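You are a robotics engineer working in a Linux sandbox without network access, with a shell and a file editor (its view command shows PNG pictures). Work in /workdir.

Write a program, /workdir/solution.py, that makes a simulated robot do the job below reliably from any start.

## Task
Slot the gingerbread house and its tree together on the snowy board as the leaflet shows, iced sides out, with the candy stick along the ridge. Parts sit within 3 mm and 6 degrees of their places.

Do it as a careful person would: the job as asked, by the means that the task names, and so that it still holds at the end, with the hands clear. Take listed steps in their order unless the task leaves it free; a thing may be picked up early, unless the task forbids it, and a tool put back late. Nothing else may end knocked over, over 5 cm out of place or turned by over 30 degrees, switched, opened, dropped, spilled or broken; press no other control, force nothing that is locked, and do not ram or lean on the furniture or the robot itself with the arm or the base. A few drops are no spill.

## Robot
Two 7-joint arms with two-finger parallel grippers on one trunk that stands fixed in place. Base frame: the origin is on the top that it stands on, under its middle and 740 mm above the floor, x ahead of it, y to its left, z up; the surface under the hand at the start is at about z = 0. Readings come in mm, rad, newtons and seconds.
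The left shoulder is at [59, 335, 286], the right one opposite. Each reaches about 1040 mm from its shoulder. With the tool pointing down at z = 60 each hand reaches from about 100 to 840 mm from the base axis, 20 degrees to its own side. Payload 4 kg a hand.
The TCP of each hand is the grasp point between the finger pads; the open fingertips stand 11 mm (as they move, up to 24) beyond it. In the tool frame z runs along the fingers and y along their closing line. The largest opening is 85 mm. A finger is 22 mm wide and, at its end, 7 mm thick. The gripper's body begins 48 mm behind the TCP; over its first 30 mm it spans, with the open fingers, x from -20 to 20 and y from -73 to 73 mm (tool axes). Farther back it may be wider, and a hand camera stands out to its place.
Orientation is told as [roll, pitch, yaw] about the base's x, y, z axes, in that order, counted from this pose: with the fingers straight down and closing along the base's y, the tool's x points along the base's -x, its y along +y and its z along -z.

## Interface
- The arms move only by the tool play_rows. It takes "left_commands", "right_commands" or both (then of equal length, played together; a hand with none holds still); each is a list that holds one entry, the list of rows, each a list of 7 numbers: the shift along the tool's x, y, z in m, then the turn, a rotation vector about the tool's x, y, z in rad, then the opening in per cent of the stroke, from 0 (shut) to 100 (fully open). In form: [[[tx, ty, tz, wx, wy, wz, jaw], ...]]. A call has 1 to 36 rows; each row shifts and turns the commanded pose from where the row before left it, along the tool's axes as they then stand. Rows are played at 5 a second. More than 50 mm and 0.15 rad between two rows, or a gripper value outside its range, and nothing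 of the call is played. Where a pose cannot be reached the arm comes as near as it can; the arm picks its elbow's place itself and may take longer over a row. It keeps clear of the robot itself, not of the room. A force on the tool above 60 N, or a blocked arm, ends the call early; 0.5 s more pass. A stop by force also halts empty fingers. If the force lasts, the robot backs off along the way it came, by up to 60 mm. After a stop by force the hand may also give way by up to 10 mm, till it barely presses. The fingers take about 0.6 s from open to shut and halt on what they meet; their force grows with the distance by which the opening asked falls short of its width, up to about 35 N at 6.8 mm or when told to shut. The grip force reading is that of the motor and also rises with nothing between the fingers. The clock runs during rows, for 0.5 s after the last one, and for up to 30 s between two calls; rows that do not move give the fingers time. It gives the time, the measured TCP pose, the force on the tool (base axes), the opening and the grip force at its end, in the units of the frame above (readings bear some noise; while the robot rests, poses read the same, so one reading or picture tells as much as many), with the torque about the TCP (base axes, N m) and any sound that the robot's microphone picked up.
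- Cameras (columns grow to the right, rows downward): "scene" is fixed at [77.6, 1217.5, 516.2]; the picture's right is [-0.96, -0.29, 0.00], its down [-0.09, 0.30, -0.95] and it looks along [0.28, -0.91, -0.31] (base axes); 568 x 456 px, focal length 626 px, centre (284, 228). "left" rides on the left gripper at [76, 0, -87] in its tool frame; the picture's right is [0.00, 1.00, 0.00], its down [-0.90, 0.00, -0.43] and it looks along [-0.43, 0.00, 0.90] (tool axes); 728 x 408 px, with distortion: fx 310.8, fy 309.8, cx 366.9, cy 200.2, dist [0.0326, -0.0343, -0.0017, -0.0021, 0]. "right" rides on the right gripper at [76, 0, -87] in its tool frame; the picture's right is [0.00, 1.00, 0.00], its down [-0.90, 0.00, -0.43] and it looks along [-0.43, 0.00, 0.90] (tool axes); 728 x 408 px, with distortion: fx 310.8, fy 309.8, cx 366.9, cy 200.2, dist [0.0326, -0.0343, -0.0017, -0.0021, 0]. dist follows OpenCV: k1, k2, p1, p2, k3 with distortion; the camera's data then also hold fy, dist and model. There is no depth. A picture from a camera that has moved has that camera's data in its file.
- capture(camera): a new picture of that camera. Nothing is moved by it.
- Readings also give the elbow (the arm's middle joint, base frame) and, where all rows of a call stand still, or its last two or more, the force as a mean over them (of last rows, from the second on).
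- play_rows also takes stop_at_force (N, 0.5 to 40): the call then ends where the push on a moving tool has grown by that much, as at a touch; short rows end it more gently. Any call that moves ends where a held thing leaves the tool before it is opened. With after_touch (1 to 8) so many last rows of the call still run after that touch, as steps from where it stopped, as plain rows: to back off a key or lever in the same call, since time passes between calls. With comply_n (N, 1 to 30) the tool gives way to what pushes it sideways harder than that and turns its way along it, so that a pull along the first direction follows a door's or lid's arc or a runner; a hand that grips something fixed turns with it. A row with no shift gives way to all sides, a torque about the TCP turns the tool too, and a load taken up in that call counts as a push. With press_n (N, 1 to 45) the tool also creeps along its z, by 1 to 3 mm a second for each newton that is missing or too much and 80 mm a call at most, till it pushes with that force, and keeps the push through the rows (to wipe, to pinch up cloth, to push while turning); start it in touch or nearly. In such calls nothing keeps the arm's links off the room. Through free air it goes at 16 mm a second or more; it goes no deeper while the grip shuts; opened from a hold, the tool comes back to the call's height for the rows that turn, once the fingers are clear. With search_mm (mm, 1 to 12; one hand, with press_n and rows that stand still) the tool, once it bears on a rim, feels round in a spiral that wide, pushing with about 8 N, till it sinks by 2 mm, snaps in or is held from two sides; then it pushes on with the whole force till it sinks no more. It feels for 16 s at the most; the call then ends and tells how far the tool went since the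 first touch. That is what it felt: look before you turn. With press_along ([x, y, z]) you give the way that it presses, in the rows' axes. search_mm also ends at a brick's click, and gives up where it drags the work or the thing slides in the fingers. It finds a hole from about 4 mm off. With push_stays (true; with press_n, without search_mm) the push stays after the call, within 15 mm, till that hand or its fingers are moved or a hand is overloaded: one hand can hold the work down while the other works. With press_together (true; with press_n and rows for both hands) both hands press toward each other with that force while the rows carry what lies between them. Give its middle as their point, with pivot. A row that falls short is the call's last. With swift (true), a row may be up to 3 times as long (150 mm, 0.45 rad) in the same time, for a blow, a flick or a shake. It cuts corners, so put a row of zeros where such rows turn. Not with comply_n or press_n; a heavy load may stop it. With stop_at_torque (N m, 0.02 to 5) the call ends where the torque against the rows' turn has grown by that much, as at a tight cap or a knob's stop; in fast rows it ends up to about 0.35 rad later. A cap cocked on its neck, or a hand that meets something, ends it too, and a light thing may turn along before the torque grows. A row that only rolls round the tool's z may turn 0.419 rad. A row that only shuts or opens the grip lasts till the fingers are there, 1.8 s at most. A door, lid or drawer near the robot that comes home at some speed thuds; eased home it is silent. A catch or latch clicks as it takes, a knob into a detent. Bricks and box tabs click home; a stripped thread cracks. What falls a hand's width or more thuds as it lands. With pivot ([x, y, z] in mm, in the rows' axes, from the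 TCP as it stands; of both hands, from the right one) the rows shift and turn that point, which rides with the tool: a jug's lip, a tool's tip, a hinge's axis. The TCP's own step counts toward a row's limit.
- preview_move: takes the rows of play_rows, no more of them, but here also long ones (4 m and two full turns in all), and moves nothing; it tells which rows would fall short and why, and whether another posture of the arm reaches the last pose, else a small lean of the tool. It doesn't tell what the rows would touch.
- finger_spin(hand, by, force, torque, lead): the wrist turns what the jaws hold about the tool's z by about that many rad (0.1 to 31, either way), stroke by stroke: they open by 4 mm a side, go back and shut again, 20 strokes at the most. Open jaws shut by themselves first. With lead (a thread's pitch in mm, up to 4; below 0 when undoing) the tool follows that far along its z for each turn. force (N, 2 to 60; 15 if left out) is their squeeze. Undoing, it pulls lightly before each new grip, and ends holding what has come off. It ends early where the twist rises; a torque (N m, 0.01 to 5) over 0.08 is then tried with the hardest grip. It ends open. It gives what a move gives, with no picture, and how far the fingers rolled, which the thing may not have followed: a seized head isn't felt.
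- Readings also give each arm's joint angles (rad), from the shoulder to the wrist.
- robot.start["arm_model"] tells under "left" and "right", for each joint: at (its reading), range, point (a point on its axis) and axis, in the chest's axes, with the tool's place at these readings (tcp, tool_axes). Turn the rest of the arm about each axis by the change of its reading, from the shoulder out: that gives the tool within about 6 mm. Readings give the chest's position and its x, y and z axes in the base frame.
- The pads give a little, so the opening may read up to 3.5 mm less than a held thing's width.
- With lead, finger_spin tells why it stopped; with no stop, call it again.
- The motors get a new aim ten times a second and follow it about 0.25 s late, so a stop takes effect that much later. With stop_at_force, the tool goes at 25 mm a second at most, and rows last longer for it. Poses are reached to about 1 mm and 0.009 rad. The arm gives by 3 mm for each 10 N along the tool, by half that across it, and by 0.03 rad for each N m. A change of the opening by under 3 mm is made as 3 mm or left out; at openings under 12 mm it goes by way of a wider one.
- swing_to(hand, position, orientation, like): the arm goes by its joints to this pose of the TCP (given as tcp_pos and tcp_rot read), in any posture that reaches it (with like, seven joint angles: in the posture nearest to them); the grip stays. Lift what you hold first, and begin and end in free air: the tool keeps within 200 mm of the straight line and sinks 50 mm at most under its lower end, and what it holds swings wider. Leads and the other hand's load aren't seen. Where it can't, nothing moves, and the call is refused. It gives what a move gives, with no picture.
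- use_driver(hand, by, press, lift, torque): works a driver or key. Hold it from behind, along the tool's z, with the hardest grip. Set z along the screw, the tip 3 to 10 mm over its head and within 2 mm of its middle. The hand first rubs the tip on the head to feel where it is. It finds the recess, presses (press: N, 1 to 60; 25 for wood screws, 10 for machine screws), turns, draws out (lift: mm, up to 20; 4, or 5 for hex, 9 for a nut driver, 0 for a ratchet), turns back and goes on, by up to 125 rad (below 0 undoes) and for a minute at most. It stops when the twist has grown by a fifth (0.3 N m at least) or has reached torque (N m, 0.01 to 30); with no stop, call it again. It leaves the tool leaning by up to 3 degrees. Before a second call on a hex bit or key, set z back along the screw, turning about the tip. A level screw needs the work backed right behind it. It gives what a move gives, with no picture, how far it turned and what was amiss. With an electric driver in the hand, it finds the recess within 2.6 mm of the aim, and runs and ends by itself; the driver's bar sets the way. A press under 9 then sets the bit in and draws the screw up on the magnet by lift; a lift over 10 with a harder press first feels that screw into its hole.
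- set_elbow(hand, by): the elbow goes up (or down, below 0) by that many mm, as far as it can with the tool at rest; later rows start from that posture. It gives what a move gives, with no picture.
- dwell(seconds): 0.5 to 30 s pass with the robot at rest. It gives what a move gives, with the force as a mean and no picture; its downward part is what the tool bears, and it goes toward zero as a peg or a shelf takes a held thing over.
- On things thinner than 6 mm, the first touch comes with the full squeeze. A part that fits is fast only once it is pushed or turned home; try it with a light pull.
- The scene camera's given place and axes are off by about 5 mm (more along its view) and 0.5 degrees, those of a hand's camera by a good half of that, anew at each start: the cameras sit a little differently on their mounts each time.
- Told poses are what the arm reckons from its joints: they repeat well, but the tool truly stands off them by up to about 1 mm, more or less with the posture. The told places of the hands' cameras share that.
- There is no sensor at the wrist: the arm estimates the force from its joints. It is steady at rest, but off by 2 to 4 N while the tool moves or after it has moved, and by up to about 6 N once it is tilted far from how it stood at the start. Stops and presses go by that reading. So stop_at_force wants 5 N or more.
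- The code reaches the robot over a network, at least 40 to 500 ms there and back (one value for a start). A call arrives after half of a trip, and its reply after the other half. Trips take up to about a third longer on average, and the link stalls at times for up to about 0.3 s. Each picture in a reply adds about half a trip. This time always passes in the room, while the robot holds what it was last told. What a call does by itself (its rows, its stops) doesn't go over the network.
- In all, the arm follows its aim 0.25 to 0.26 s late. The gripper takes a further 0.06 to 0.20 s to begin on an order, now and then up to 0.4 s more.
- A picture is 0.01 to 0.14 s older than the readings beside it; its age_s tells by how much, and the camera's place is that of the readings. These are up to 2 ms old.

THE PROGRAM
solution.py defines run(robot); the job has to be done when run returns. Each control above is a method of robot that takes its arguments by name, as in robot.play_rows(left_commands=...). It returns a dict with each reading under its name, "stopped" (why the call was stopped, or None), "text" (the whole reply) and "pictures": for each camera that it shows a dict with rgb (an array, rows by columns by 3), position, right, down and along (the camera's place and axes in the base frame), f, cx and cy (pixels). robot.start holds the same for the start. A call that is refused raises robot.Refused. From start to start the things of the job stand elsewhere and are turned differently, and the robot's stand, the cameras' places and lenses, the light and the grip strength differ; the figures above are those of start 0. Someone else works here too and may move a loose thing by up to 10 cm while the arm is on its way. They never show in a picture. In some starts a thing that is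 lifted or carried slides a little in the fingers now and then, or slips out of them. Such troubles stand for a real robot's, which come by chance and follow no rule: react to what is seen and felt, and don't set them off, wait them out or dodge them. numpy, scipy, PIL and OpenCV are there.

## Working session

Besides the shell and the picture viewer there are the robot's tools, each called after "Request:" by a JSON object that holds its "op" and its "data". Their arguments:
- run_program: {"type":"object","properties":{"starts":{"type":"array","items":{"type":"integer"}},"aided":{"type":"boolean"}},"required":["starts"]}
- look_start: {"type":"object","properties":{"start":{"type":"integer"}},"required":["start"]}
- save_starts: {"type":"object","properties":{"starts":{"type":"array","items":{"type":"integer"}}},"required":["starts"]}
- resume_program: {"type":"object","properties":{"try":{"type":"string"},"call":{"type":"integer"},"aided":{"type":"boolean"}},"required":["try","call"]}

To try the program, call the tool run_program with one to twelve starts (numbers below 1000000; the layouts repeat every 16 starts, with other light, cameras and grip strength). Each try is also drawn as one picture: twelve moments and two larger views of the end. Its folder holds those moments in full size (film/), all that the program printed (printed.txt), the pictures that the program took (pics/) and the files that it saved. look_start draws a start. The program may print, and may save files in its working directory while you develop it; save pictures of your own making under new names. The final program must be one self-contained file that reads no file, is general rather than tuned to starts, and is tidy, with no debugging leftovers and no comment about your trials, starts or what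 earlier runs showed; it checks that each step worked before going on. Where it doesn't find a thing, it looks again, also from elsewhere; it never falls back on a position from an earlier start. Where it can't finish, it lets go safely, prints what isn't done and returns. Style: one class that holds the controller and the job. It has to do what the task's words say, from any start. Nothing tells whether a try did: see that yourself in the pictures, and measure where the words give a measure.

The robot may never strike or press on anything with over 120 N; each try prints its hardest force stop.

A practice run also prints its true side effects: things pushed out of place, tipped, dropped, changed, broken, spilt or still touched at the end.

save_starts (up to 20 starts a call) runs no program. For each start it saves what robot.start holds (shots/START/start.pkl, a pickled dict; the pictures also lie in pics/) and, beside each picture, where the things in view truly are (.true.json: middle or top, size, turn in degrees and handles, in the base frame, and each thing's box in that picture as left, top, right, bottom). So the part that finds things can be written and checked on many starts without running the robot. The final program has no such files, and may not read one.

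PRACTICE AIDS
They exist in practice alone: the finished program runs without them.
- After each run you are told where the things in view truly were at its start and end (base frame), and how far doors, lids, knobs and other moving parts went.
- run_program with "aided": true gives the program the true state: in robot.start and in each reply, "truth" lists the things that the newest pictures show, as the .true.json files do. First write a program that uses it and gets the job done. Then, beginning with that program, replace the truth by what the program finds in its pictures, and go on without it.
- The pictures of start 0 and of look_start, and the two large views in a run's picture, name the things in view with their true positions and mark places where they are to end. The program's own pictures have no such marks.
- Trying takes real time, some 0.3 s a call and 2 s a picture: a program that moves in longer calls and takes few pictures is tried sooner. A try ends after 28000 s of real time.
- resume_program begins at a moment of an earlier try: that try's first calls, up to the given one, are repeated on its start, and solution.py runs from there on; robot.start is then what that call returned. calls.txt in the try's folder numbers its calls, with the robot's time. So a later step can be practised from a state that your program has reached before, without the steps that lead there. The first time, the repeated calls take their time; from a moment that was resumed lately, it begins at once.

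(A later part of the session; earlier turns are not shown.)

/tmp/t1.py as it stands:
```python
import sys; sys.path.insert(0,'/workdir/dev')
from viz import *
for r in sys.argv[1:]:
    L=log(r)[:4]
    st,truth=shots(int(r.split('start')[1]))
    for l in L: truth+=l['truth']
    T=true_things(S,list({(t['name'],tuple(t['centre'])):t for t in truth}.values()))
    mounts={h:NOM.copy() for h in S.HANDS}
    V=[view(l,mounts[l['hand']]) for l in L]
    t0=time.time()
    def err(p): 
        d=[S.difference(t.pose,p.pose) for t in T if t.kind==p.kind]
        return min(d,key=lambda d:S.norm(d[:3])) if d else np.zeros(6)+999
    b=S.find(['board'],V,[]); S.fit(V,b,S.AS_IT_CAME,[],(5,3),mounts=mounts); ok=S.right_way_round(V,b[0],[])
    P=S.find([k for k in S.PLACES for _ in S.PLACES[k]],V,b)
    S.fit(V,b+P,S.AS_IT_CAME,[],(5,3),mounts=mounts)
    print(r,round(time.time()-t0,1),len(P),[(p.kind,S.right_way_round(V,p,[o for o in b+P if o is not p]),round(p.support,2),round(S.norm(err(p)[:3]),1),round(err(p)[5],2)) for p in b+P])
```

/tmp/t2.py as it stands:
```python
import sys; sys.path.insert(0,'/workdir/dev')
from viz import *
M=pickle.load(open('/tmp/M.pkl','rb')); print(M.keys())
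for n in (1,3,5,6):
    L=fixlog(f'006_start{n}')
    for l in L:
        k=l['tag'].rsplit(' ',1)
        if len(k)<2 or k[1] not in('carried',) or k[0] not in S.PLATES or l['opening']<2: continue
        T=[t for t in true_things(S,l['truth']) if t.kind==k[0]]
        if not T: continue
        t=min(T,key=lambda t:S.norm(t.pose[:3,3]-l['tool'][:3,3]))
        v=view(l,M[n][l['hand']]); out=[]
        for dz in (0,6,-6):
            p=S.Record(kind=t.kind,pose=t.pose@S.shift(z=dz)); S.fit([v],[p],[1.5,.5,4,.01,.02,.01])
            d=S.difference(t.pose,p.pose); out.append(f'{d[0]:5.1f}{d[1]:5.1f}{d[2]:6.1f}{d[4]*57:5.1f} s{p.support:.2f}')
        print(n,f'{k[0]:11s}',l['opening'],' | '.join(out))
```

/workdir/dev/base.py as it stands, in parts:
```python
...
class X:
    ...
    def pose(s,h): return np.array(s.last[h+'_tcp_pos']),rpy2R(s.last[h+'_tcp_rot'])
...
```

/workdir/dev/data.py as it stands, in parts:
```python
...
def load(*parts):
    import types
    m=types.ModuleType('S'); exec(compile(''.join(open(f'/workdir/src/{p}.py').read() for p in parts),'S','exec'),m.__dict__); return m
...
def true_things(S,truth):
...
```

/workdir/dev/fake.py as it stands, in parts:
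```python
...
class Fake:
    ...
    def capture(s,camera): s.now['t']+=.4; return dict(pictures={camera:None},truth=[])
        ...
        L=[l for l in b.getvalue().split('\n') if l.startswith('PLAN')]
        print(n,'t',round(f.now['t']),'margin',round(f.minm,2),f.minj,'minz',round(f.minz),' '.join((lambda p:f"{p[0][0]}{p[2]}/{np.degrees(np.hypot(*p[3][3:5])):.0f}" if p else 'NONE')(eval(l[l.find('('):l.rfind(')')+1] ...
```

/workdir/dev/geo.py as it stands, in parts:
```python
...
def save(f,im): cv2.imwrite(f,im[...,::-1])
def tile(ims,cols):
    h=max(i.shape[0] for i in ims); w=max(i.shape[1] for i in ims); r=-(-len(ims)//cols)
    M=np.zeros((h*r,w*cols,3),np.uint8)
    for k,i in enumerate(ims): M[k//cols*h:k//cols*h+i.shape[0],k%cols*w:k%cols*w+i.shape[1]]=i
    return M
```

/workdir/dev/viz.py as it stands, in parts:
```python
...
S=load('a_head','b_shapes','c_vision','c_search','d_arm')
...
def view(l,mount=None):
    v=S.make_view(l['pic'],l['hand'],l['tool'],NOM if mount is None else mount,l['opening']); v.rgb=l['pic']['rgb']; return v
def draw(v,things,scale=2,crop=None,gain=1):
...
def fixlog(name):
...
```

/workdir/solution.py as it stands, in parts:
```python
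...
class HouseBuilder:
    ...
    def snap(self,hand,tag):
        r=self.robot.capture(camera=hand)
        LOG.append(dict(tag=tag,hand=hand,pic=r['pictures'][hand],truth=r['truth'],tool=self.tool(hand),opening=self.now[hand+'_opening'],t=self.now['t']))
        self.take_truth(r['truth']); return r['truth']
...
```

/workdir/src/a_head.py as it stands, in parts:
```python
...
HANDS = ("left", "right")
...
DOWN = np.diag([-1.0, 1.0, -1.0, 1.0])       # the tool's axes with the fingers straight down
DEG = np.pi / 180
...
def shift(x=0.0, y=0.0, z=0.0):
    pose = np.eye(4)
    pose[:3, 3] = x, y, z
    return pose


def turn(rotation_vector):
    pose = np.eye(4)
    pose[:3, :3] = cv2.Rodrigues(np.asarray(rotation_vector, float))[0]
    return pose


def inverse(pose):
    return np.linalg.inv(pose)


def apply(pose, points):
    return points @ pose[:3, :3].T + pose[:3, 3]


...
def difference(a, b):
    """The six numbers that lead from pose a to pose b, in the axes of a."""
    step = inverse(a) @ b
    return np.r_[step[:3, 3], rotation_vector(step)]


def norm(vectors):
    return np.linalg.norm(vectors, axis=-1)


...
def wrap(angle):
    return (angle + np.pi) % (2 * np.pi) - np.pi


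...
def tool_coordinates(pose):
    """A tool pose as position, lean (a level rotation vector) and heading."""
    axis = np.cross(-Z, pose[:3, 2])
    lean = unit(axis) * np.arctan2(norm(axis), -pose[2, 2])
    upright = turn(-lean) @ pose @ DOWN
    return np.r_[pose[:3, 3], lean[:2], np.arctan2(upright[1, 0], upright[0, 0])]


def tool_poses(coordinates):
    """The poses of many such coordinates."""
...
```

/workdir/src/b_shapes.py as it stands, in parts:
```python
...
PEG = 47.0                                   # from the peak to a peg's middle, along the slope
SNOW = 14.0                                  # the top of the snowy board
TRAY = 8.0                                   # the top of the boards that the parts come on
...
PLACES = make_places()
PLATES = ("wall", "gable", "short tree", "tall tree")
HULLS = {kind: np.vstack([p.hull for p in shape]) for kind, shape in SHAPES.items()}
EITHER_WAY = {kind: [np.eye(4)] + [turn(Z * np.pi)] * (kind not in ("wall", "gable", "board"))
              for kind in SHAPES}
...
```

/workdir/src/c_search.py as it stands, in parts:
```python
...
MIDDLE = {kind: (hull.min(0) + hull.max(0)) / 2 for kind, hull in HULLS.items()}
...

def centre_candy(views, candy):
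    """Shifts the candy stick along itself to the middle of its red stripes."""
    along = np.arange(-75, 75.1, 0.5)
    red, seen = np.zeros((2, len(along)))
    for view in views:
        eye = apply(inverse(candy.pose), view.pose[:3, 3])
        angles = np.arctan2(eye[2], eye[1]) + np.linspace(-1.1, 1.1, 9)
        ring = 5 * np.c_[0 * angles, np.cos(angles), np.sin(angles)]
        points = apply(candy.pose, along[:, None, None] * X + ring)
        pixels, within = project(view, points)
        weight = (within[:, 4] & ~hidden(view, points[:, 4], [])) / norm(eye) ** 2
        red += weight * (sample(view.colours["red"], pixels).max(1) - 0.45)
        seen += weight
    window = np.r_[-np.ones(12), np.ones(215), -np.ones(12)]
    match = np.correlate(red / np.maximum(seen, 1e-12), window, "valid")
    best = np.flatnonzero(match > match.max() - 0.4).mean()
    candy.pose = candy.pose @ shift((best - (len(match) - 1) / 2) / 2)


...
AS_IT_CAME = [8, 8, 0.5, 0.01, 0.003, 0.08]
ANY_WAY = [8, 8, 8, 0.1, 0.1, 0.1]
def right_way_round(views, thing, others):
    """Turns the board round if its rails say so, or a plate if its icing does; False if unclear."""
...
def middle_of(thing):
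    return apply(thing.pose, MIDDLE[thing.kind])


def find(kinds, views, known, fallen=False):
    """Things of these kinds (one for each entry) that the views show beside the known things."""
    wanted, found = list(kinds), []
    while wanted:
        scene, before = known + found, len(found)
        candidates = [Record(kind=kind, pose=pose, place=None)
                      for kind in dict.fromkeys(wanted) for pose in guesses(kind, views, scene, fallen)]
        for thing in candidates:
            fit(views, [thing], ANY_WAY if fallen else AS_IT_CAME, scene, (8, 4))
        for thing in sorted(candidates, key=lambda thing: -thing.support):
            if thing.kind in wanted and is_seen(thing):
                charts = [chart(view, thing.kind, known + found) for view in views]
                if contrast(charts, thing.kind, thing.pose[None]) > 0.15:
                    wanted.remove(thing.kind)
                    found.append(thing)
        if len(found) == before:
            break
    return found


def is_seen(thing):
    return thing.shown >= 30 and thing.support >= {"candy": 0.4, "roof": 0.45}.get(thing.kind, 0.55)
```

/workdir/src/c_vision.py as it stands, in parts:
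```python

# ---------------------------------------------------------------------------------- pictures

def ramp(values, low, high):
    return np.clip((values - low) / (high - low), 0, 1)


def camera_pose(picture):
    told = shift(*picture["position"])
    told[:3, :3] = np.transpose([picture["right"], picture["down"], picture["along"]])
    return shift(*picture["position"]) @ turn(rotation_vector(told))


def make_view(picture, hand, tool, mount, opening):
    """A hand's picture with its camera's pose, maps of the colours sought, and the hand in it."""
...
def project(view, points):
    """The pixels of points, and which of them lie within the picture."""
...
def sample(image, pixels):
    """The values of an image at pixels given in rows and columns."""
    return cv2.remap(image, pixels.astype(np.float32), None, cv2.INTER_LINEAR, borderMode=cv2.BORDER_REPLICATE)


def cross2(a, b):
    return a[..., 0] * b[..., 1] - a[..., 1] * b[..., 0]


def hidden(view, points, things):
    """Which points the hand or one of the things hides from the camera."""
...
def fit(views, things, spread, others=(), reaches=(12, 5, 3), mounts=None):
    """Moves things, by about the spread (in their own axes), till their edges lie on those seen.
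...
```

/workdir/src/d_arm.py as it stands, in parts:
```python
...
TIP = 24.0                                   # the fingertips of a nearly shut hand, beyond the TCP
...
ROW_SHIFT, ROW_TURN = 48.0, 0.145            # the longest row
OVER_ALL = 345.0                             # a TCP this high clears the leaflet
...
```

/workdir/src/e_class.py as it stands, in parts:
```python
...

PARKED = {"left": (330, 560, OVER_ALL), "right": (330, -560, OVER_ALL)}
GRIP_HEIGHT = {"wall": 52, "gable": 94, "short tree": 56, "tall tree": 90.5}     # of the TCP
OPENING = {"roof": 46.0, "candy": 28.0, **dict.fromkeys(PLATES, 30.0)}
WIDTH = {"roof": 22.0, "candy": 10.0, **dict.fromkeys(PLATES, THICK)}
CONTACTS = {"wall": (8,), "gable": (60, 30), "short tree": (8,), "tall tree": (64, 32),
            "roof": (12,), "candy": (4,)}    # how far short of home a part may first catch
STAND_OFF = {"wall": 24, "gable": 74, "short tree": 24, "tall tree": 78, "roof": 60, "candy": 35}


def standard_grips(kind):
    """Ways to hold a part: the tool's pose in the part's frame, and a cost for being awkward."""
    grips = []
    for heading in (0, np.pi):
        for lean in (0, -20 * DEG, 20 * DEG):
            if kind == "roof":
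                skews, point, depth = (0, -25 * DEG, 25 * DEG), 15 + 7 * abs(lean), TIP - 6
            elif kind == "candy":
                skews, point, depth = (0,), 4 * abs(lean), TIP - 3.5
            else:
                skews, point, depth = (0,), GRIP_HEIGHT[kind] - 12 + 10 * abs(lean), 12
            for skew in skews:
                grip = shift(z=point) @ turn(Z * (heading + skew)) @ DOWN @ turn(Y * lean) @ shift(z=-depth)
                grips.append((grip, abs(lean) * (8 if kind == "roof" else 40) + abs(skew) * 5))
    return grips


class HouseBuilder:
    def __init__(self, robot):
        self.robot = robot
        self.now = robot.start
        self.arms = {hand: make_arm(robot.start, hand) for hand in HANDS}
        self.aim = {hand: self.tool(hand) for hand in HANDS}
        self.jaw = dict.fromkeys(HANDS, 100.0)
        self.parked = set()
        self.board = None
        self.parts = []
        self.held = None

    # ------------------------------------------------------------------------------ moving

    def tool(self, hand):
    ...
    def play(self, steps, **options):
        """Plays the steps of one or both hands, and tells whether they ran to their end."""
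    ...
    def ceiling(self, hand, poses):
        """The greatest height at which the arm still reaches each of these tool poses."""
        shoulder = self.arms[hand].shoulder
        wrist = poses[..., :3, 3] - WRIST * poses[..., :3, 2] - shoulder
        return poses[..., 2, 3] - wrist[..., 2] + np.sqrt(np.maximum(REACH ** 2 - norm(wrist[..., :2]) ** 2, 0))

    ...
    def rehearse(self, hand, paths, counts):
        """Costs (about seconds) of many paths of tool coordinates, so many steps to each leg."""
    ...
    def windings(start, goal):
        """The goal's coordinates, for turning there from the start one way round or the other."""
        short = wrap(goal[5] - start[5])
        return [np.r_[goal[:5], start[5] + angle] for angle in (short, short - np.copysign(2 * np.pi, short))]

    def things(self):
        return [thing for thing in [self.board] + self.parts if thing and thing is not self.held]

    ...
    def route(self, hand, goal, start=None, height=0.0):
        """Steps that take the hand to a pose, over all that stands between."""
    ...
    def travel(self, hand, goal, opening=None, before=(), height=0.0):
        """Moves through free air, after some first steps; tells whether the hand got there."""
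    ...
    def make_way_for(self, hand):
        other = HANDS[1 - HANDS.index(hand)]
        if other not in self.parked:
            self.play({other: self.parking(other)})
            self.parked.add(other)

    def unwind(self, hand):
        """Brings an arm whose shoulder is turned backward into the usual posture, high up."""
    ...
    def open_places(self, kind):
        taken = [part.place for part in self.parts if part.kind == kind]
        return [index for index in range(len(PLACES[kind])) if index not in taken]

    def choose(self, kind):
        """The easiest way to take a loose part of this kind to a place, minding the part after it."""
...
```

```bash
cd /workdir; python3 - <<'E'
import pickle
M=pickle.load(open('/tmp/M.pkl','rb')); print(M[1])
E
cat > /tmp/t3.py <<'E'
import sys; sys.path.insert(0,'/workdir/dev')
from viz import *
ims=[]
for n in (1,3,5,6):
    L=fixlog(f'006_start{n}')
    for l in L:
        if l['tag'] not in('survey','candy high','candy low','candy carried','candy out'): continue
        T=[t for t in true_things(S,l['truth']) if t.kind=='candy']
        if not T: continue
        v=view(l); c=T[0]
        S.fit([v],[c],[8,8,.5,.01,.003,.08])
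        along=np.arange(-50,50.1,1.)
        px,w=S.project(v,S.apply(c.pose,np.outer(along,S.X)))
        if not w.all(): continue
        red=S.sample(v.colours['red'],px[None])[0]
        per=np.arange(8,30,.25); amp=abs(np.exp(2j*np.pi*along/per[:,None])@(red-red.mean()))/len(along)
        print(n,l['tag'],round(c.support,2),red.mean().round(2),per[amp.argmax()],amp.max().round(2), (amp.max()/(red.std()+1e-6)).round(2))
        if l['tag'].startswith('candy') and n in(3,5): ims.append(draw(v,[c],1))
save('/tmp/a.png',tile(ims,2))
E
python3 /tmp/t3.py
```

```text
[[ 6.66303779e-03 -9.03189325e-01 -4.29190689e-01  7.79696723e+01]
 [ 9.99972679e-01  4.64430216e-03  5.75075761e-03 -3.88469060e+00]
 [-3.20073164e-03 -4.29217280e-01  9.03195594e-01 -8.76480441e+01]
 [ 0.00000000e+00  0.00000000e+00  0.00000000e+00  1.00000000e+00]]
1 survey 0.62 0.32 18.25 0.25 0.63
1 survey 0.62 0.37 17.75 0.26 0.68
1 candy high 0.71 0.43 18.0 0.3 0.68
1 candy low 0.73 0.42 18.25 0.31 0.66
1 candy carried 0.26 0.2 15.25 0.14 0.39
1 candy out 0.55 0.39 18.0 0.28 0.68
3 survey 0.48 0.17 17.75 0.11 0.35
3 candy high 0.71 0.38 18.0 0.28 0.66
3 candy low 0.63 0.42 18.25 0.3 0.65
3 candy carried 0.33 0.04 15.75 0.03 0.22
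3 candy out 0.74 0.45 18.25 0.3 0.66
5 survey 0.6 0.43 17.75 0.28 0.7
5 candy high 0.63 0.3 18.0 0.23 0.64
5 candy low 0.59 0.36 18.0 0.27 0.63
5 candy carried 0.3 0.06 11.75 0.05 0.23
5 candy out 0.77 0.23 18.0 0.19 0.53
6 survey 0.81 0.39 18.0 0.28 0.67
6 survey 0.68 0.42 17.75 0.29 0.68
6 candy high 0.69 0.41 18.0 0.29 0.64
6 candy low 0.7 0.46 18.0 0.31 0.67
6 candy carried 0.66 0.35 18.75 0.25 0.56
6 candy out 0.5 0.16 20.25 0.1 0.31
```

View /tmp/a.png

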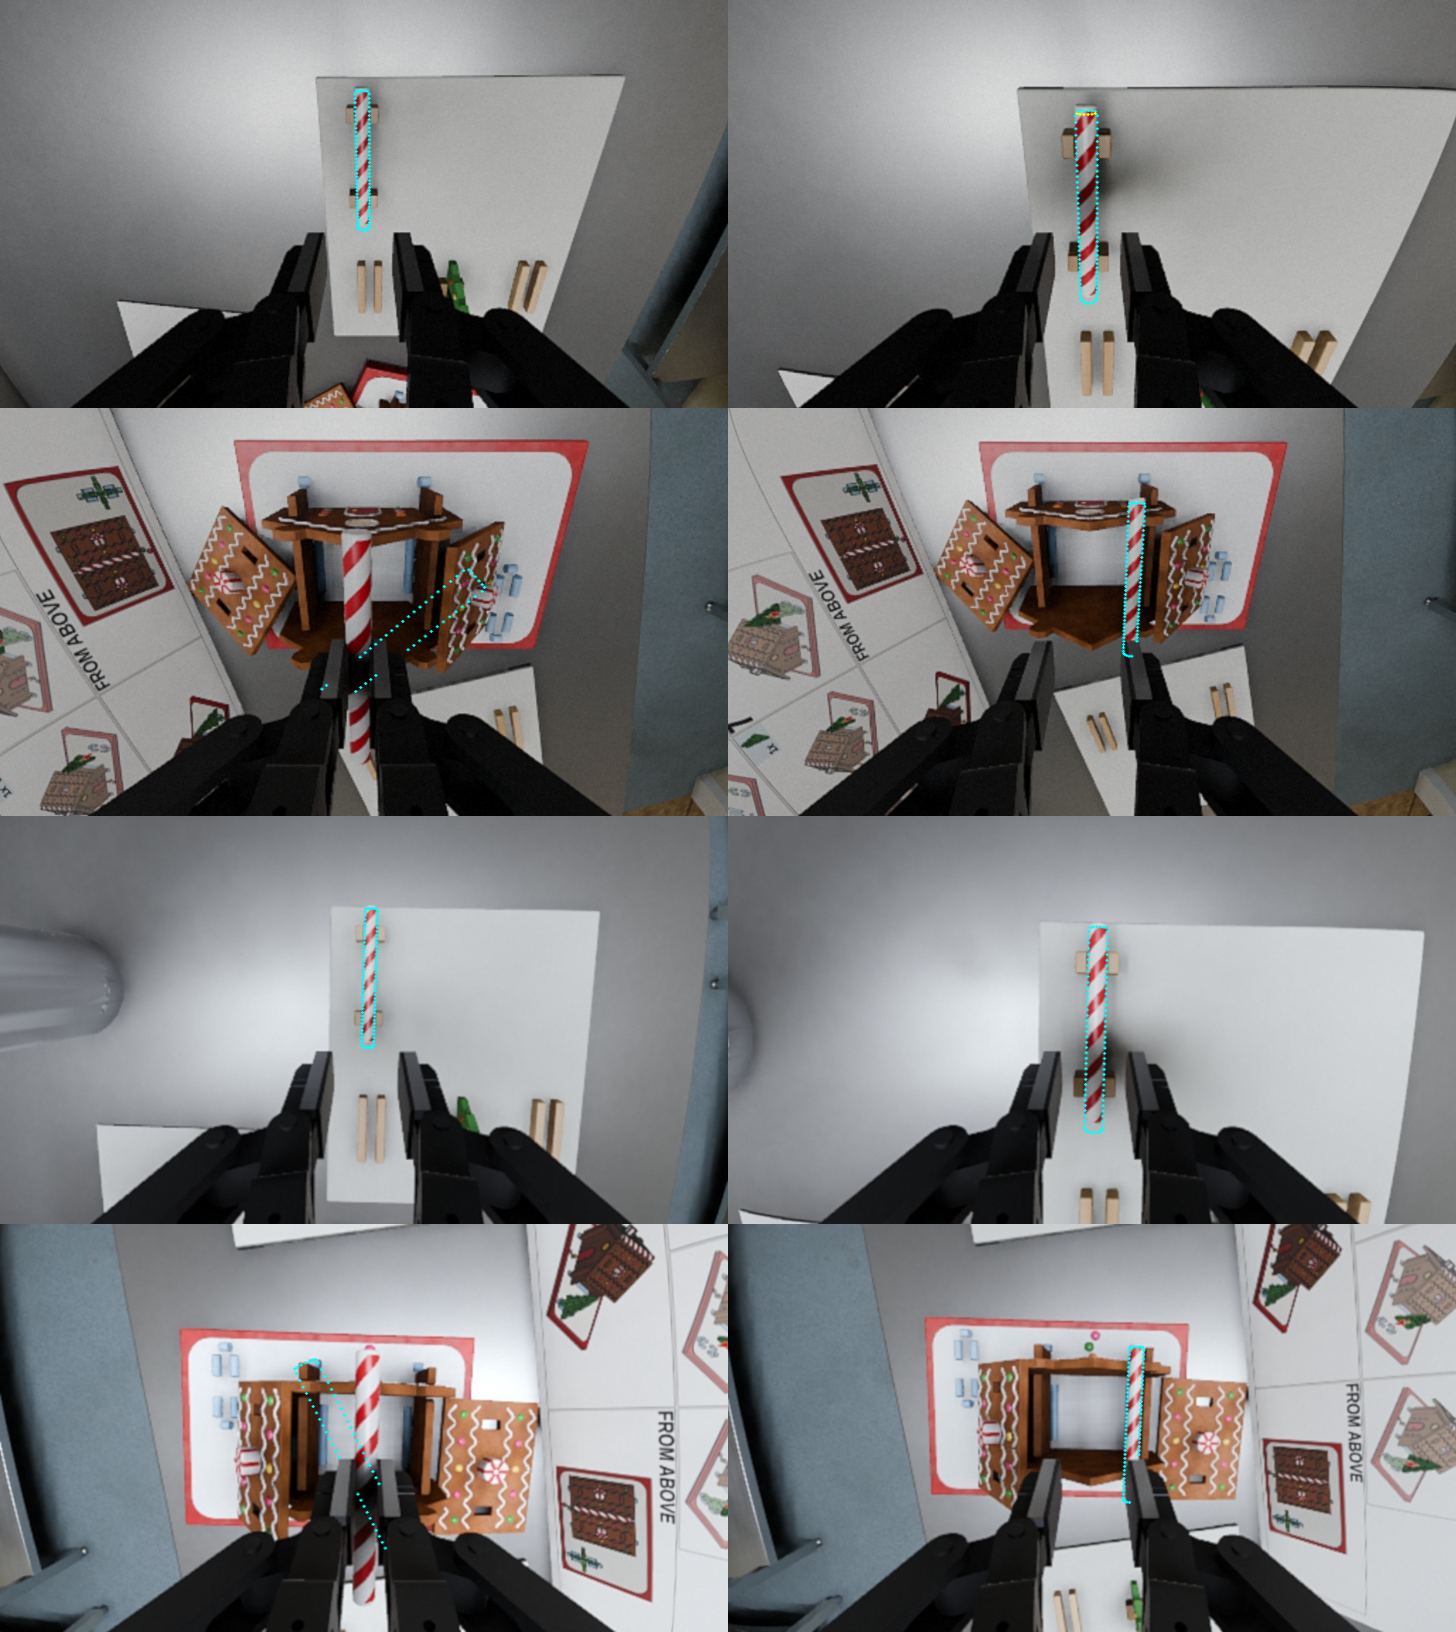

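```bash
cd /workdir; python3 - <<'E'
s=open('src/c_search.py').read()
i=s.index('def centre_candy'); j=s.index('RAILS =')
s=s[:i]+'''def read_stripes(views, candy, others):
    """Shifts the candy stick along itself to the middle of its stripes; tells how plain they are."""
    along = np.arange(-75, 75.1, 0.5)
    red, seen, plain = np.zeros(len(along)), np.zeros(len(along)), 0.0
    for view in views:
        eye = apply(inverse(candy.pose), view.pose[:3, 3])
        angles = np.arctan2(eye[2], eye[1]) + np.linspace(-1.1, 1.1, 9)
        ring = 5 * np.c_[0 * angles, np.cos(angles), np.sin(angles)]
        points = apply(candy.pose, along[:, None, None] * X + ring)
        pixels, within = project(view, points)
        shows = within[:, 4] & ~hidden(view, points[:, 4], others)
        values = sample(view.colours["red"], pixels)
        red += shows * (values.max(1) - 0.45) / norm(eye) ** 2
        seen += shows / norm(eye) ** 2
        shows &= abs(along) < 50
        if shows.sum() > 60:
            wave = values[shows, 4] - values[shows, 4].mean()
            plain = max(plain, abs(np.mean(wave * np.exp(2j * np.pi * along[shows] / STRIPE))) / (wave.std() + 0.03))
    window = np.r_[-np.ones(12), np.ones(215), -np.ones(12)]
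    match = np.correlate(red / np.maximum(seen, 1e-12), window, "valid")
    best = np.flatnonzero(match > match.max() - 0.4).mean()
    candy.pose = candy.pose @ shift((best - (len(match) - 1) / 2) / 2)
    return plain


def measure(views, thing, spread, others, reaches=(12, 5, 3)):
    """Fits one thing to the views, and tells whether they show it there."""
    others = [other for other in others if other is not thing]
    fit(views, [thing], spread, others, reaches)
    if thing.kind == "candy":
        thing.support *= ramp(read_stripes(views, thing, others), 0.2, 0.45)
    return is_seen(thing)


'''+s[j:]
s=s.replace("            fit(views, [thing], ANY_WAY if fallen else AS_IT_CAME, scene, (8, 4))","            measure(views, thing, ANY_WAY if fallen else AS_IT_CAME, scene, (8, 4))")
s=s.replace("Record(kind=kind, pose=pose, place=None)","Record(kind=kind, pose=pose, place=None, fallen=fallen)")
open('src/c_search.py','w').write(s)
s=open('src/b_shapes.py').read()
s=s.replace("SNOW = 14.0 ","STRIPE = 18.0                                # from one red stripe of the candy stick to the next\nSNOW = 14.0 ")
open('src/b_shapes.py','w').write(s)
E
python3 /tmp/t1.py 006_start1 006_start3 006_start5 006_start6 008_start3 008_start7 008_start9 2>&1 | sed 's/np.float64//g;s/np\.//g;s/[()]//g;s/True, //g' | grep -o "^.\{18\}\|'candy', [^']*"
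sed -i "s/M\[n\]\[l\['hand'\]\]/M[n]/" /tmp/t2.py; sed -i "s/if not T: continue/if not T or l['hand']!=max(('left','right'),key=lambda h:sum(x['hand']==h for x in L)): continue/" /tmp/t2.py; python3 /tmp/t2.py
```

```text
006_start1 2.8 9 [
'candy', 0.59, 5.4, 0.01, 
006_start3 3.1 9 [
'candy', 0.54, 7.6, -3.08, 
006_start5 3.0 9 [
'candy', 0.69, 3.7, -3.12, 
006_start6 3.0 9 [
'candy', 0.7, 8.4, -3.13, 
008_start3 3.4 9 [
'candy', 0.47, 2.8, 0.05, 
008_start7 3.2 9 [
'candy', 0.62, 3.6, -0.01, 
008_start9 3.4 9 [
'candy', 0.65, 5.4, 3.14, 
dict_keys([1, 3, 5, 6])
1 wall        6.4  -0.1 -0.1   0.2 -0.2 s0.81 |   0.1 -0.0   0.4 -0.2 s0.83 |  -0.5 -0.2  -2.4 -0.4 s0.76
1 wall        6.4   0.6  0.3   0.9 -0.5 s0.81 |   0.7  0.3   1.1 -0.5 s0.80 |   0.1  0.2  -2.5 -1.0 s0.74
1 gable       6.0   0.1 -0.2   3.6 -0.3 s0.75 |   0.0 -0.2   3.7 -0.3 s0.74 |   0.8  0.2  -4.3  0.6 s0.76
1 short tree  6.8  -0.6 -0.3  -0.0  0.1 s0.66 |  -0.1 -0.3   2.0  0.8 s0.62 |  -2.0 -0.5  -4.8  0.4 s0.73
1 tall tree   6.8   0.3 -0.0   0.6 -0.3 s0.76 |   0.9  0.1   2.5  0.3 s0.77 |  -0.0 -0.1  -1.3 -1.0 s0.76
3 wall        4.3  -0.6 -0.5  -4.8  1.4 s0.82 |  -1.2 -0.4  -1.1  0.7 s0.82 |  -0.3 -0.6  -7.2  1.7 s0.81
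3 wall        5.3   1.4 -0.1  -4.2  0.4 s0.76 |   1.3  0.0  -0.6 -0.6 s0.75 |   1.1 -0.1  -9.6  2.1 s0.72
3 gable       5.3   0.7  0.3   3.1  0.3 s0.71 |   0.8  0.3   3.3  0.3 s0.72 |   0.3  1.0  -6.0 -1.0 s0.75
3 gable       5.3   0.4 -0.1   2.8  0.4 s0.70 |   0.5 -0.1   3.0  0.4 s0.72 |  -0.2 -0.0  -5.2 -0.6 s0.72
3 short tree  5.3  -0.9  0.2  -4.0  0.6 s0.82 |   0.5  0.1  -0.1  0.3 s0.63 |  -1.4  0.2  -5.6  0.0 s0.83
3 tall tree   5.5   0.2  0.8   0.5 -0.4 s0.88 |   0.7  0.8   2.4  0.2 s0.87 |  -0.3  0.8  -1.4 -0.9 s0.86
5 wall        6.0  -0.1 -0.4   1.4 -0.1 s0.81 |   0.0 -0.4   2.0 -0.1 s0.82 |  -1.6 -0.3  -8.9 -1.0 s0.79
5 wall        5.6  -0.6  0.2  -4.6 -1.7 s0.84 |  -0.1  0.1  -0.4 -0.8 s0.78 |  -1.0  0.2  -7.1 -2.3 s0.85
5 gable       6.0  -0.6  0.1   2.3 -0.1 s0.67 |  -0.8  0.1   2.6 -0.1 s0.67 |   0.1  0.1  -5.1  0.7 s0.74
5 gable       6.5   0.3 -0.4   1.5  0.0 s0.70 |   0.4 -0.4   1.7  0.1 s0.69 |  -0.3 -0.3  -4.3 -0.3 s0.65
5 short tree  6.8   0.0  0.4  -1.3  0.0 s0.69 |  -0.5  0.4   0.4 -0.5 s0.64 |   1.6  0.4  -6.4 -0.6 s0.66
5 tall tree   6.5  -0.1  0.3  -0.1  0.2 s0.50 |  -1.0  0.2   3.1 -0.0 s0.47 |   0.9  0.3  -4.2  0.1 s0.44
6 wall        6.4   0.4 -0.3  -0.5 -0.1 s0.75 |   0.6 -0.2  -0.1 -0.1 s0.74 |   0.3 -0.3  -0.9  0.1 s0.71
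6 wall        6.4  -0.4 -0.2   0.7 -0.0 s0.84 |  -0.3 -0.2   0.9 -0.0 s0.82 |  -1.6 -0.1  -6.7 -1.2 s0.78
6 gable       5.6   0.1  0.0   2.3  0.1 s0.79 |  -0.0  0.0   2.5  0.0 s0.79 |   1.0 -0.0  -9.0  0.5 s0.77
6 gable       5.6   0.7 -0.2   2.3 -0.6 s0.66 |  -0.2 -0.2   3.0 -0.3 s0.67 |   0.6 -0.1  -8.8  0.8 s0.76
6 short tree  6.4   1.9 -0.3  -4.3 -1.1 s0.72 |  -0.5 -0.2   3.2  0.4 s0.62 |   2.3 -0.3  -5.7 -0.5 s0.72
6 tall tree   6.4   0.3  0.0  -0.3  0.0 s0.73 |  -0.6  0.1   3.1 -0.1 s0.68 |   1.2  0.0  -4.3  0.1 s0.71
```

```bash
cd /workdir; python3 - <<'E'
s=open('src/e_class.py').read()
i=s.index('PARKED ='); j=s.index('def standard_grips')
s=s[:i]+'''PARKED = {"left": (330, 560, OVER_ALL), "right": (330, -560, OVER_ALL)}
STATIONS = [(300, 0, 15), (520, 0, 5), (500, 150, 5), (330, 150, 15), (330, -150, 15), (500, -150, 5)]
GRIP_HEIGHT = {"wall": 52, "gable": 94, "short tree": 56, "tall tree": 90.5}     # of the TCP
OPENING = {"roof": 46.0, "candy": 28.0, **dict.fromkeys(PLATES, 30.0)}
SQUEEZE = {"roof": 20.3, "candy": 8.5, **dict.fromkeys(PLATES, 5.8)}     # any tighter dents a biscuit
CONTACTS = {"wall": (8,), "gable": (60, 30), "short tree": (8,), "tall tree": (64, 32),
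            "roof": (12,), "candy": (4,)}    # how far short of home a part may first catch
RESTS_ON = {"gable": ("wall", 40), "roof": ("gable", 0), "candy": ("gable", -5), "tall tree": ("short tree", 40)}
IN_HAND = {"roof": [2, 1, 4, 0.03, 0.08, 0.02], "candy": [0.5, 0.5, 2, 0.01, 0.02, 0.02],
           **dict.fromkeys(PLATES, [0.8, 0.5, 3, 0.01, 0.015, 0.01])}
IN_PLACE = [1.5, 1.5, 1.0, 0.04, 0.02, 0.02]
ON_TABLE = [8, 8, 1.0, 0.004, 0.004, 0.05]


'''+s[j:]
s=s.replace('''        self.parked = set()
''','''        self.mounts = {hand: inverse(self.tool(hand)) @ camera_pose(robot.start["pictures"][hand])
                       for hand in HANDS}
        self.calibrated = set()
        self.parked = set()
''')
s=s.replace('''        self.held = None

''','''        self.held = None
        self.dropped = []

''',1)
s=s.replace('''        short = wrap(goal[5] - start[5])
        return [np.r_[goal[:5], start[5] + angle] for angle in (short, short - np.copysign(2 * np.pi, short))]
''','''        angles = wrap(goal[5] - start[5]) + np.array([0, -2 * np.pi, 2 * np.pi])
        return [np.r_[goal[:5], start[5] + angle] for angle in angles if abs(angle) < 7]

    def easiest(self, hand, tours):
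        """Of several tours through as many tool poses, the one that is easiest on the arm."""
        paths, owners = [], []
        for tour in tours:
            own = [[tool_coordinates(self.aim[hand])]]
            for pose in tour:
                own = [path + [end] for path in own for end in self.windings(path[-1], tool_coordinates(pose))]
            paths += own
            owners += [tour] * len(own)
        return owners[np.argmin(self.rehearse(hand, np.array(paths), [6] * len(tours[0])))]
''')
open('src/e_class.py','w').write(s)
E
cat > src/f_job.py <<'E'

    # ------------------------------------------------------------------------------ looking

    def wait(self, seconds=0.5):
        self.now = self.robot.dwell(seconds=seconds)

    def look(self, *hands):
        """New views from these hands, once they are at rest."""
        self.wait()
        return [make_view(self.robot.capture(camera=hand)["pictures"][hand], hand, self.tool(hand),
                          self.mounts[hand], self.now[hand + "_opening"]) for hand in hands]

    def placed(self, kind=None):
        return [part for part in self.parts if part.place is not None and kind in (None, part.kind)]

    def move_board(self, pose):
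        """Takes note of a new pose of the board; what stands on it has come along."""
        for part in self.placed():
            part.pose = pose @ inverse(self.board.pose) @ part.pose
        self.board.pose = pose

    def follow_board(self, views, mounts=None):
        """Brings the board's pose up to date, wherever it now is in the views."""
        known = self.placed() + [self.held] * bool(self.held)
        board = Record(kind="board", pose=self.board.pose)
        if not measure(views, board, ON_TABLE, known) or board.support < 0.75:
            board = max([board] + find(["board"], views, [self.held] * bool(self.held)), key=lambda one: one.support)
            if board.pose[:3, 0] @ self.board.pose[:3, 0] < 0:
                board.pose = board.pose @ turn(Z * np.pi)
        if not is_seen(board):
            return False
        self.move_board(board.pose)
        fit(views, [board], ON_TABLE, known, (5, 3, 3), mounts)
        self.move_board(board.pose)
        return True

    def take_stock(self, views, thorough):
        """Finds the board and the loose parts anew; tells whether all of them are known."""
        mounts = None if self.calibrated else self.mounts
        if self.board is None:
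            for board in find(["board"], views, []):
                fit(views, [board], ON_TABLE, [], (5, 3), mounts)
                if right_way_round(views, board, []):
                    self.board = board
        if self.board is None or not self.follow_board(views, mounts):
            return False
        self.parts = self.placed()
        for part in self.placed():
            probe = Record(kind=part.kind, pose=part.pose)
            measure(views, probe, IN_PLACE, [other for other in self.things() if other is not part], (5, 3))
            if probe.shown > 60 and probe.support < 0.3:
                self.parts = [other for other in self.parts if other is not part]
                self.dropped.append(part.kind)
        upright = self.missing()
        for kind in self.dropped:
            if kind in upright:
                upright.remove(kind)
        self.parts += find(upright, views, self.things())
        if self.dropped or thorough:
            self.parts += find(self.missing(), views, self.things(), fallen=True)
        clear = [right_way_round(views, part, [other for other in self.things() if other is not part])
                 for part in self.parts if part.place is None]
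        return all(clear) and not self.missing()

    def missing(self):
        return [kind for kind in PLACES
                for _ in PLACES[kind][sum(part.kind == kind for part in self.parts):]]

    def survey(self):
        """Looks over the table, from as many stations as it takes to know where everything is."""
        views = []
        for count, (x, y, lean) in enumerate(STATIONS, 1):
            steps = {}
            for hand, side in zip(HANDS, (200, -200)):
                steps[hand] = self.route(hand, shift(x, y + side, OVER_ALL) @ turn(Y * lean * DEG) @ DOWN,
                                         height=OVER_ALL)
                steps[hand].insert(1, (steps[hand][0][0], 85.0, ROW_SHIFT))
                if self.parked and hand not in self.parked:
                    self.play({hand: steps.pop(hand)})
            self.play(steps)
            self.parked.clear()
            views += self.look(*HANDS)
            if count > 1 and self.take_stock(views, thorough=count > 3):
                return

    def calibrate(self, hand):
        """Learns how the hand's camera sits, from views of the board from three sides."""
        self.make_way_for(hand)
        x, y = self.board.pose[:2, 3]
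        tours = [[tool_poses(np.array([x, y, z, 0, 0, first + sense * k * 80 * DEG]))
                  for k, z in enumerate((195, 240, 195))]
                 for first in np.arange(8) * np.pi / 4 for sense in (1, -1)]
        views = []
        for pose in self.easiest(hand, tours):
            self.travel(hand, pose, 85.0)
            views += self.look(hand)
        if self.follow_board(views, self.mounts):
            self.calibrated.add(hand)
        return hand in self.calibrated

    # ------------------------------------------------------------------------------ taking

    def hover(self, hand, pose, height):
        """The pose backed off along the fingers to that height, or as far as the arm reaches."""
        backs = np.linspace(max(height - pose[2, 3], 0) / max(-pose[2, 2], 0.6), 0, 20)
        poses = np.array([pose @ shift(z=-back) for back in backs])
        return poses[np.argmax(self.ceiling(hand, poses) > poses[:, 2, 3])]

    def close_in(self, hand, part, grip, opening):
        """Comes down over a part, and measures it from two sides on the way."""
        spread = ANY_WAY if part.fallen else AS_IT_CAME
        pick = part.pose @ grip
        high = self.hover(hand, pick, 195)
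        tours = [[shift(*high[:3, 3]) @ turn(Z * angle) @ shift(*-high[:3, 3]) @ high, high] for angle in (-0.9, 0.9)]
        self.travel(hand, self.easiest(hand, tours)[0], opening)
        views, before = self.look(hand), middle_of(part)
        if not measure(views, part, spread, self.things()) or norm(middle_of(part) - before) > 14:
            return False
        top = apply(part.pose, HULLS[part.kind])[:, 2].max()
        self.travel(hand, self.hover(hand, part.pose @ grip, max(top + TIP + 14, 85)))
        views += self.look(hand)
        return measure(views, part, spread, self.things(), (6, 3, 3))

    def squeeze(self, hand, opening):
        """Shuts the fingers gently to that opening; tells whether something is between them."""
        here = self.aim[hand]
        self.play({hand: [(here, opening + 8, 5), (here, opening, 5), (here, None, 5)]})
        for _ in range(4):
            if self.now[hand + "_opening"] < opening + 2:
                break
            self.wait()
        return opening + 0.2 < self.now[hand + "_opening"] < opening + 3

    def let_go(self, hand, opening):
        """Opens the fingers where they are, and draws them back."""
        here, self.held = self.aim[hand], None
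        self.play({hand: [(here, opening, 5), (here, None, 5)]})
        for _ in range(4):
            if self.now[hand + "_opening"] > opening - 3:
                break
            self.wait()
        self.play({hand: [(here @ shift(z=-30), None, 15), (shift(z=20) @ here @ shift(z=-45), None, 30)]})

    def take(self, plan):
        hand, part = plan.hand, plan.part
        if not self.close_in(hand, part, plan.grip, OPENING[part.kind]):
            return False
        pick = part.pose @ plan.grip
        self.play({hand: [(pick, None, 5)]}, stop_at_force=8)
        if norm(difference(pick, self.tool(hand))[:3]) > 4 or not self.squeeze(hand, SQUEEZE[part.kind]):
            self.let_go(hand, OPENING[part.kind])
            return False
        part.in_hand = inverse(self.tool(hand)) @ part.pose
        part.in_hand[1, 3] -= apply(part.in_hand, apply(plan.grip, 15 * Z))[1]
        part.as_taken, self.held = part.in_hand, part
        return True

    # ------------------------------------------------------------------------------ putting

    def look_at_load(self, hand):
        """New views, with the held part measured in them; none if the part is gone."""
        part, views = self.held, self.look(hand)
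        tool, tries = self.tool(hand), []
        for slide in (0,) if part.kind in PLATES else (0, 4, 8):
            tries.append(Record(kind=part.kind, pose=shift(z=-slide) @ tool @ part.as_taken))
            fit(views, tries[-1:], IN_HAND[part.kind])
            tries[-1].support -= slide / 200
        best = max(tries, key=lambda one: one.support)
        if best.support < 0.3 and self.now[hand + "_opening"] < SQUEEZE[part.kind] + 0.4:
            return []
        part.pose, part.in_hand = best.pose, inverse(tool) @ best.pose
        return views

    def nominal(self, kind, place):
        return self.board.pose @ PLACES[kind][place]

    def home(self, plan):
        """Where the part is to go: its place, shifted to suit the parts that it slots onto."""
        home = self.nominal(plan.part.kind, plan.place) @ plan.way
        kind, height = RESTS_ON.get(plan.part.kind, ("", 0))
        joints, moves = [], []
        for support in self.placed(kind):
            nominal = self.nominal(kind, support.place)
            local = apply(inverse(nominal) @ home, height * Z) * [1, 0, 1]
            joints.append(apply(nominal, local))
            moves.append((apply(support.pose, local) - joints[-1]) * [1, 1, 0])
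        if not joints:
            return home
        middle, span = np.mean(joints, 0), joints[-1] - joints[0]
        angle = cross2(span, moves[-1] - moves[0]) / (span @ span + 1)
        return shift(*middle + np.mean(moves, 0)) @ turn(Z * angle) @ shift(*-middle) @ home

    def is_home(self, part, place, slack=1.0):
        """Whether a part sits within 3 mm and 6 degrees of a place."""
        for way in EITHER_WAY[part.kind]:
            miss = difference(self.nominal(part.kind, place) @ way @ shift(*MIDDLE[part.kind]),
                              part.pose @ shift(*MIDDLE[part.kind]))
            angle = norm(miss[4:]) if part.kind == "candy" else norm(miss[3:])
            if norm(miss[:3]) < 3 * slack and angle < 6 * DEG * slack:
                return True
        return False

    def bring(self, plan):
        """Carries the held part to just short of its place, watching it and the board."""
        hand, part = plan.hand, plan.part
        lift = [(shift(*part.pose[:3, 2] * 22) @ self.aim[hand], None, 11)]
        top = max([apply(other.pose, HULLS[other.kind])[:, 2].max() for other in self.placed()], default=0)
        views = []
        for over in (True, False):
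            goal = self.home(plan) @ shift(z=CONTACTS[part.kind][0] + 13)
            if over:
                goal = shift(z=max(top + 14 - apply(goal, HULLS[part.kind])[:, 2].min(), 25)) @ goal
            self.travel(hand, goal @ inverse(part.in_hand), before=lift * over)
            seen = [] if self.now["stopped"] else self.look_at_load(hand)
            if not seen or not self.follow_board(seen):
                return False
            views += seen
        fit(seen, self.placed(RESTS_ON.get(part.kind, ("",))[0]), IN_PLACE, self.things() + [part], (4, 3))
        return True

    def slot_in(self, plan):
        """Slides the held part home, slowly where it may catch, and stops when it meets a push."""
        hand, part = plan.hand, plan.part
        contacts, home = CONTACTS[part.kind], self.home(plan)

        def at(short):
            return home @ shift(z=short) @ inverse(part.in_hand)

        steps = [(at(contacts[0] + 10), None, 5)] * 2
        for contact in contacts:
            steps += [(at(contact + 3), None, 5), (at(contact - 3), None, 3)]
        steps += [(at(3), None, 5)] * (contacts[-1] > 8) + [(at(-0.5 if part.kind == "candy" else -2), None, 2)]
        self.play({hand: steps}, stop_at_force=7)
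        if not self.look_at_load(hand):
            return False
        return difference(home, part.pose)[2] < (3 if part.kind == "roof" else 8)

    def put(self, plan):
        hand, part = plan.hand, plan.part
        seated = self.bring(plan) and self.slot_in(plan)
        for _ in range(3):
            if seated or self.now[hand + "_opening"] < SQUEEZE[part.kind] + 0.2:
                break
            seated = self.bring(plan) and self.slot_in(plan)
        self.let_go(hand, OPENING[part.kind])
        if not seated:
            self.dropped.append(part.kind)
            return False
        part.place = plan.place
        part.pose = self.nominal(part.kind, plan.place) @ (plan.way if part.kind == "roof" else np.eye(4))
        return self.check(hand, part)

    def check(self, hand, part):
        """Looks at a part just placed; one that is off its place counts as loose again."""
        here = tool_coordinates(self.aim[hand])
        side = part.pose[:3, 1] * np.sign(part.pose[:3, 1] @ (self.board.pose - part.pose)[:3, 3] + 1e-6)
        spot = middle_of(part) + 65 * side * (part.kind in PLATES)
        self.travel(hand, tool_poses(np.r_[spot[:2], 175, 0, 0, here[5]]), 60.0)
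        views = self.look(hand)
        if not self.follow_board(views):
            return False
        if not measure(views, part, [3, 3, 3, 0.05, 0.03, 0.03], self.things()):
            part.place = None
            self.dropped.append(part.kind)
            return False
        if not self.is_home(part, part.place):
            part.place, part.fallen = None, True
        elif part.kind in self.dropped:
            self.dropped.remove(part.kind)
        return True

    # ------------------------------------------------------------------------------ the whole

    def next_plan(self):
        for kind in PLACES:
            below = RESTS_ON.get(kind, (kind,))[0] if kind != "candy" else "roof"
            if self.open_places(kind) and (below == kind or not self.open_places(below)):
                plan = self.choose(kind)
                if plan:
                    return plan
        return None

    def build(self):
        for hand in HANDS:
            self.unwind(hand)
        self.survey()
        for _ in range(16):
            plan = self.board and self.next_plan()
            if not plan:
                break
            self.make_way_for(plan.hand)
            if not ((plan.hand in self.calibrated or self.calibrate(plan.hand)) and self.take(plan) and self.put(plan)):
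                self.survey()
        for hand in HANDS:
            self.make_way_for(hand)
        undone = [kind for kind in PLACES for _ in self.open_places(kind)]
        print("Not in place: " + ", ".join(undone) if undone else "The house and its tree are built.")


def run(robot):
    HouseBuilder(robot).build()
E
cat > dev/logged.py <<'E'


# ---- development only: logs pictures, and compares with the truth when there is one
import pickle, time, sys, traceback
NAMES={'snowy cake board':'board','gingerbread side wall':'wall','gingerbread gable':'gable','gingerbread roof':'roof','short biscuit tree':'short tree','tall biscuit tree':'tall tree','candy stick':'candy'}
LOG=[]; OUT=[]
def note(*a): OUT.append(' '.join(map(str,a)))
def r1(v): return np.round(v,1).tolist()
class Spy:
    def __init__(s,robot): s.r=robot; s.start=robot.start; s.Refused=robot.Refused; s.truth=[]; s.n=0; s.pics={}
    def __getattr__(s,name):
        def call(**kw):
            r=getattr(s.r,name)(**kw); s.n+=name!='preview_move'
            if name=='capture': s.pics[kw['camera']]=(r['pictures'][kw['camera']],r.get('truth',[]),s.n)
            else:
                extra=[l for l in r['text'].split('\n') if ':' not in l or any(w in l for w in ('sound','short','reach','thud'))]
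                if r['stopped'] or extra: note('   !',s.n,r['t'],r['stopped'],str(extra)[:300])
            return r
        return call
class Logged(HouseBuilder):
    def look(self,*hands):
        views=super().look(*hands); tag=sys._getframe(1).f_code.co_name
        if tag=='look_at_load': tag=sys._getframe(2).f_code.co_name
        for v in views:
            p,truth,n=self.robot.pics[v.hand]; q=dict(p); q['rgb']=cv2.imencode('.png',p['rgb'])[1]
            LOG.append(dict(tag=tag,call=n,hand=v.hand,pic=q,truth=truth,tool=v.tool,opening=self.now[v.hand+'_opening'],t=self.now['t'],mount=self.mounts[v.hand].copy(),
                            held=self.held and dict(vars(self.held)),things=[dict(vars(t)) for t in self.things()]))
        self.truth=[t for v in views for t in self.robot.pics[v.hand][1]]
        return views
    def err(self,part):
        T=[t for t in self.truth if NAMES.get(t['name'])==part.kind]
        s=f"{part.kind} s{getattr(part,'support',0):.2f}"
        if not T: return s
        m=middle_of(part)+4*Z*(part.kind=='board'); t=min(T,key=lambda t:norm(m-t['centre']))
        return s+f" err{r1(part.pose[:3,:3].T@(m-t['centre']))} tilt{t['tilt']}"
    def off(self,part,place):
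        return r1(min((difference(self.nominal(part.kind,place)@w@shift(*MIDDLE[part.kind]),part.pose@shift(*MIDDLE[part.kind]))*[1,1,1,57,57,57] for w in EITHER_WAY[part.kind]),key=norm))
def traced(name,after):
    def method(self,*a,**k):
        r=getattr(HouseBuilder,name)(self,*a,**k)
        try: note(self.robot.n,round(self.now['t'],1),name,r if isinstance(r,(bool,np.bool_)) else '',after(self,r,*a))
        except Exception as e: note(name,'log error',repr(e))
        return r
    if hasattr(HouseBuilder,name): setattr(Logged,name,method)
traced('take_stock',lambda s,r,*a:'; '.join(s.err(p)+'F'*getattr(p,'fallen',0) for p in s.things() if getattr(p,'place',None) is None)+f' missing {s.missing()}')
traced('calibrate',lambda s,r,h:f"{h} {r1(s.mounts[h][:3,3])} {s.err(s.board)}")
traced('next_plan',lambda s,r:r and f"{r.part.kind} {r.hand} place {r.place} cost {r.cost:.0f} grip {r1(tool_coordinates(r.grip)*[1,1,1,57,57,57])}")
traced('close_in',lambda s,r,h,p,*a:s.err(p))
traced('squeeze',lambda s,r,h,*a:f"{s.now[h+'_opening']} {s.now[h+'_grip_force']}N")
traced('look_at_load',lambda s,r,h:f"{s.err(s.held)} moved{r1(difference(s.held.as_taken,s.held.in_hand)*[1,1,1,57,57,57])} o{s.now[h+'_opening']}")
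traced('bring',lambda s,r,p:s.err(s.board)+f" corr{r1(difference(s.nominal(p.part.kind,p.place)@p.way,s.home(p))*[1,1,1,57,57,57])}")
traced('slot_in',lambda s,r,p:f"off{s.off(p.part,p.place)} f{s.now[p.hand+'_ft_force']}")
traced('check',lambda s,r,h,p:s.err(p)+f" place {p.place} off{min((s.off(p,i) for i in range(len(PLACES[p.kind]))),key=norm)}")
def run(robot):
    b=Logged(Spy(robot))
    try: b.build()
    except Exception: print(traceback.format_exc()[-900:])
    finally:
        pickle.dump(LOG,open('log.pkl','wb')); open('trace.txt','w').write('\n'.join(OUT)+'\n')
E
cat > build.sh <<'E'
#!/bin/sh
cd /workdir
cat src/a_head.py src/b_shapes.py src/c_vision.py src/c_search.py src/d_arm.py src/e_class.py src/f_job.py "$@" > solution.py
python3 -m py_compile solution.py
E
chmod +x build.sh; ./build.sh dev/logged.py; python3 -m pyflakes solution.py 2>/dev/null | head
```

```text
(no output)
```

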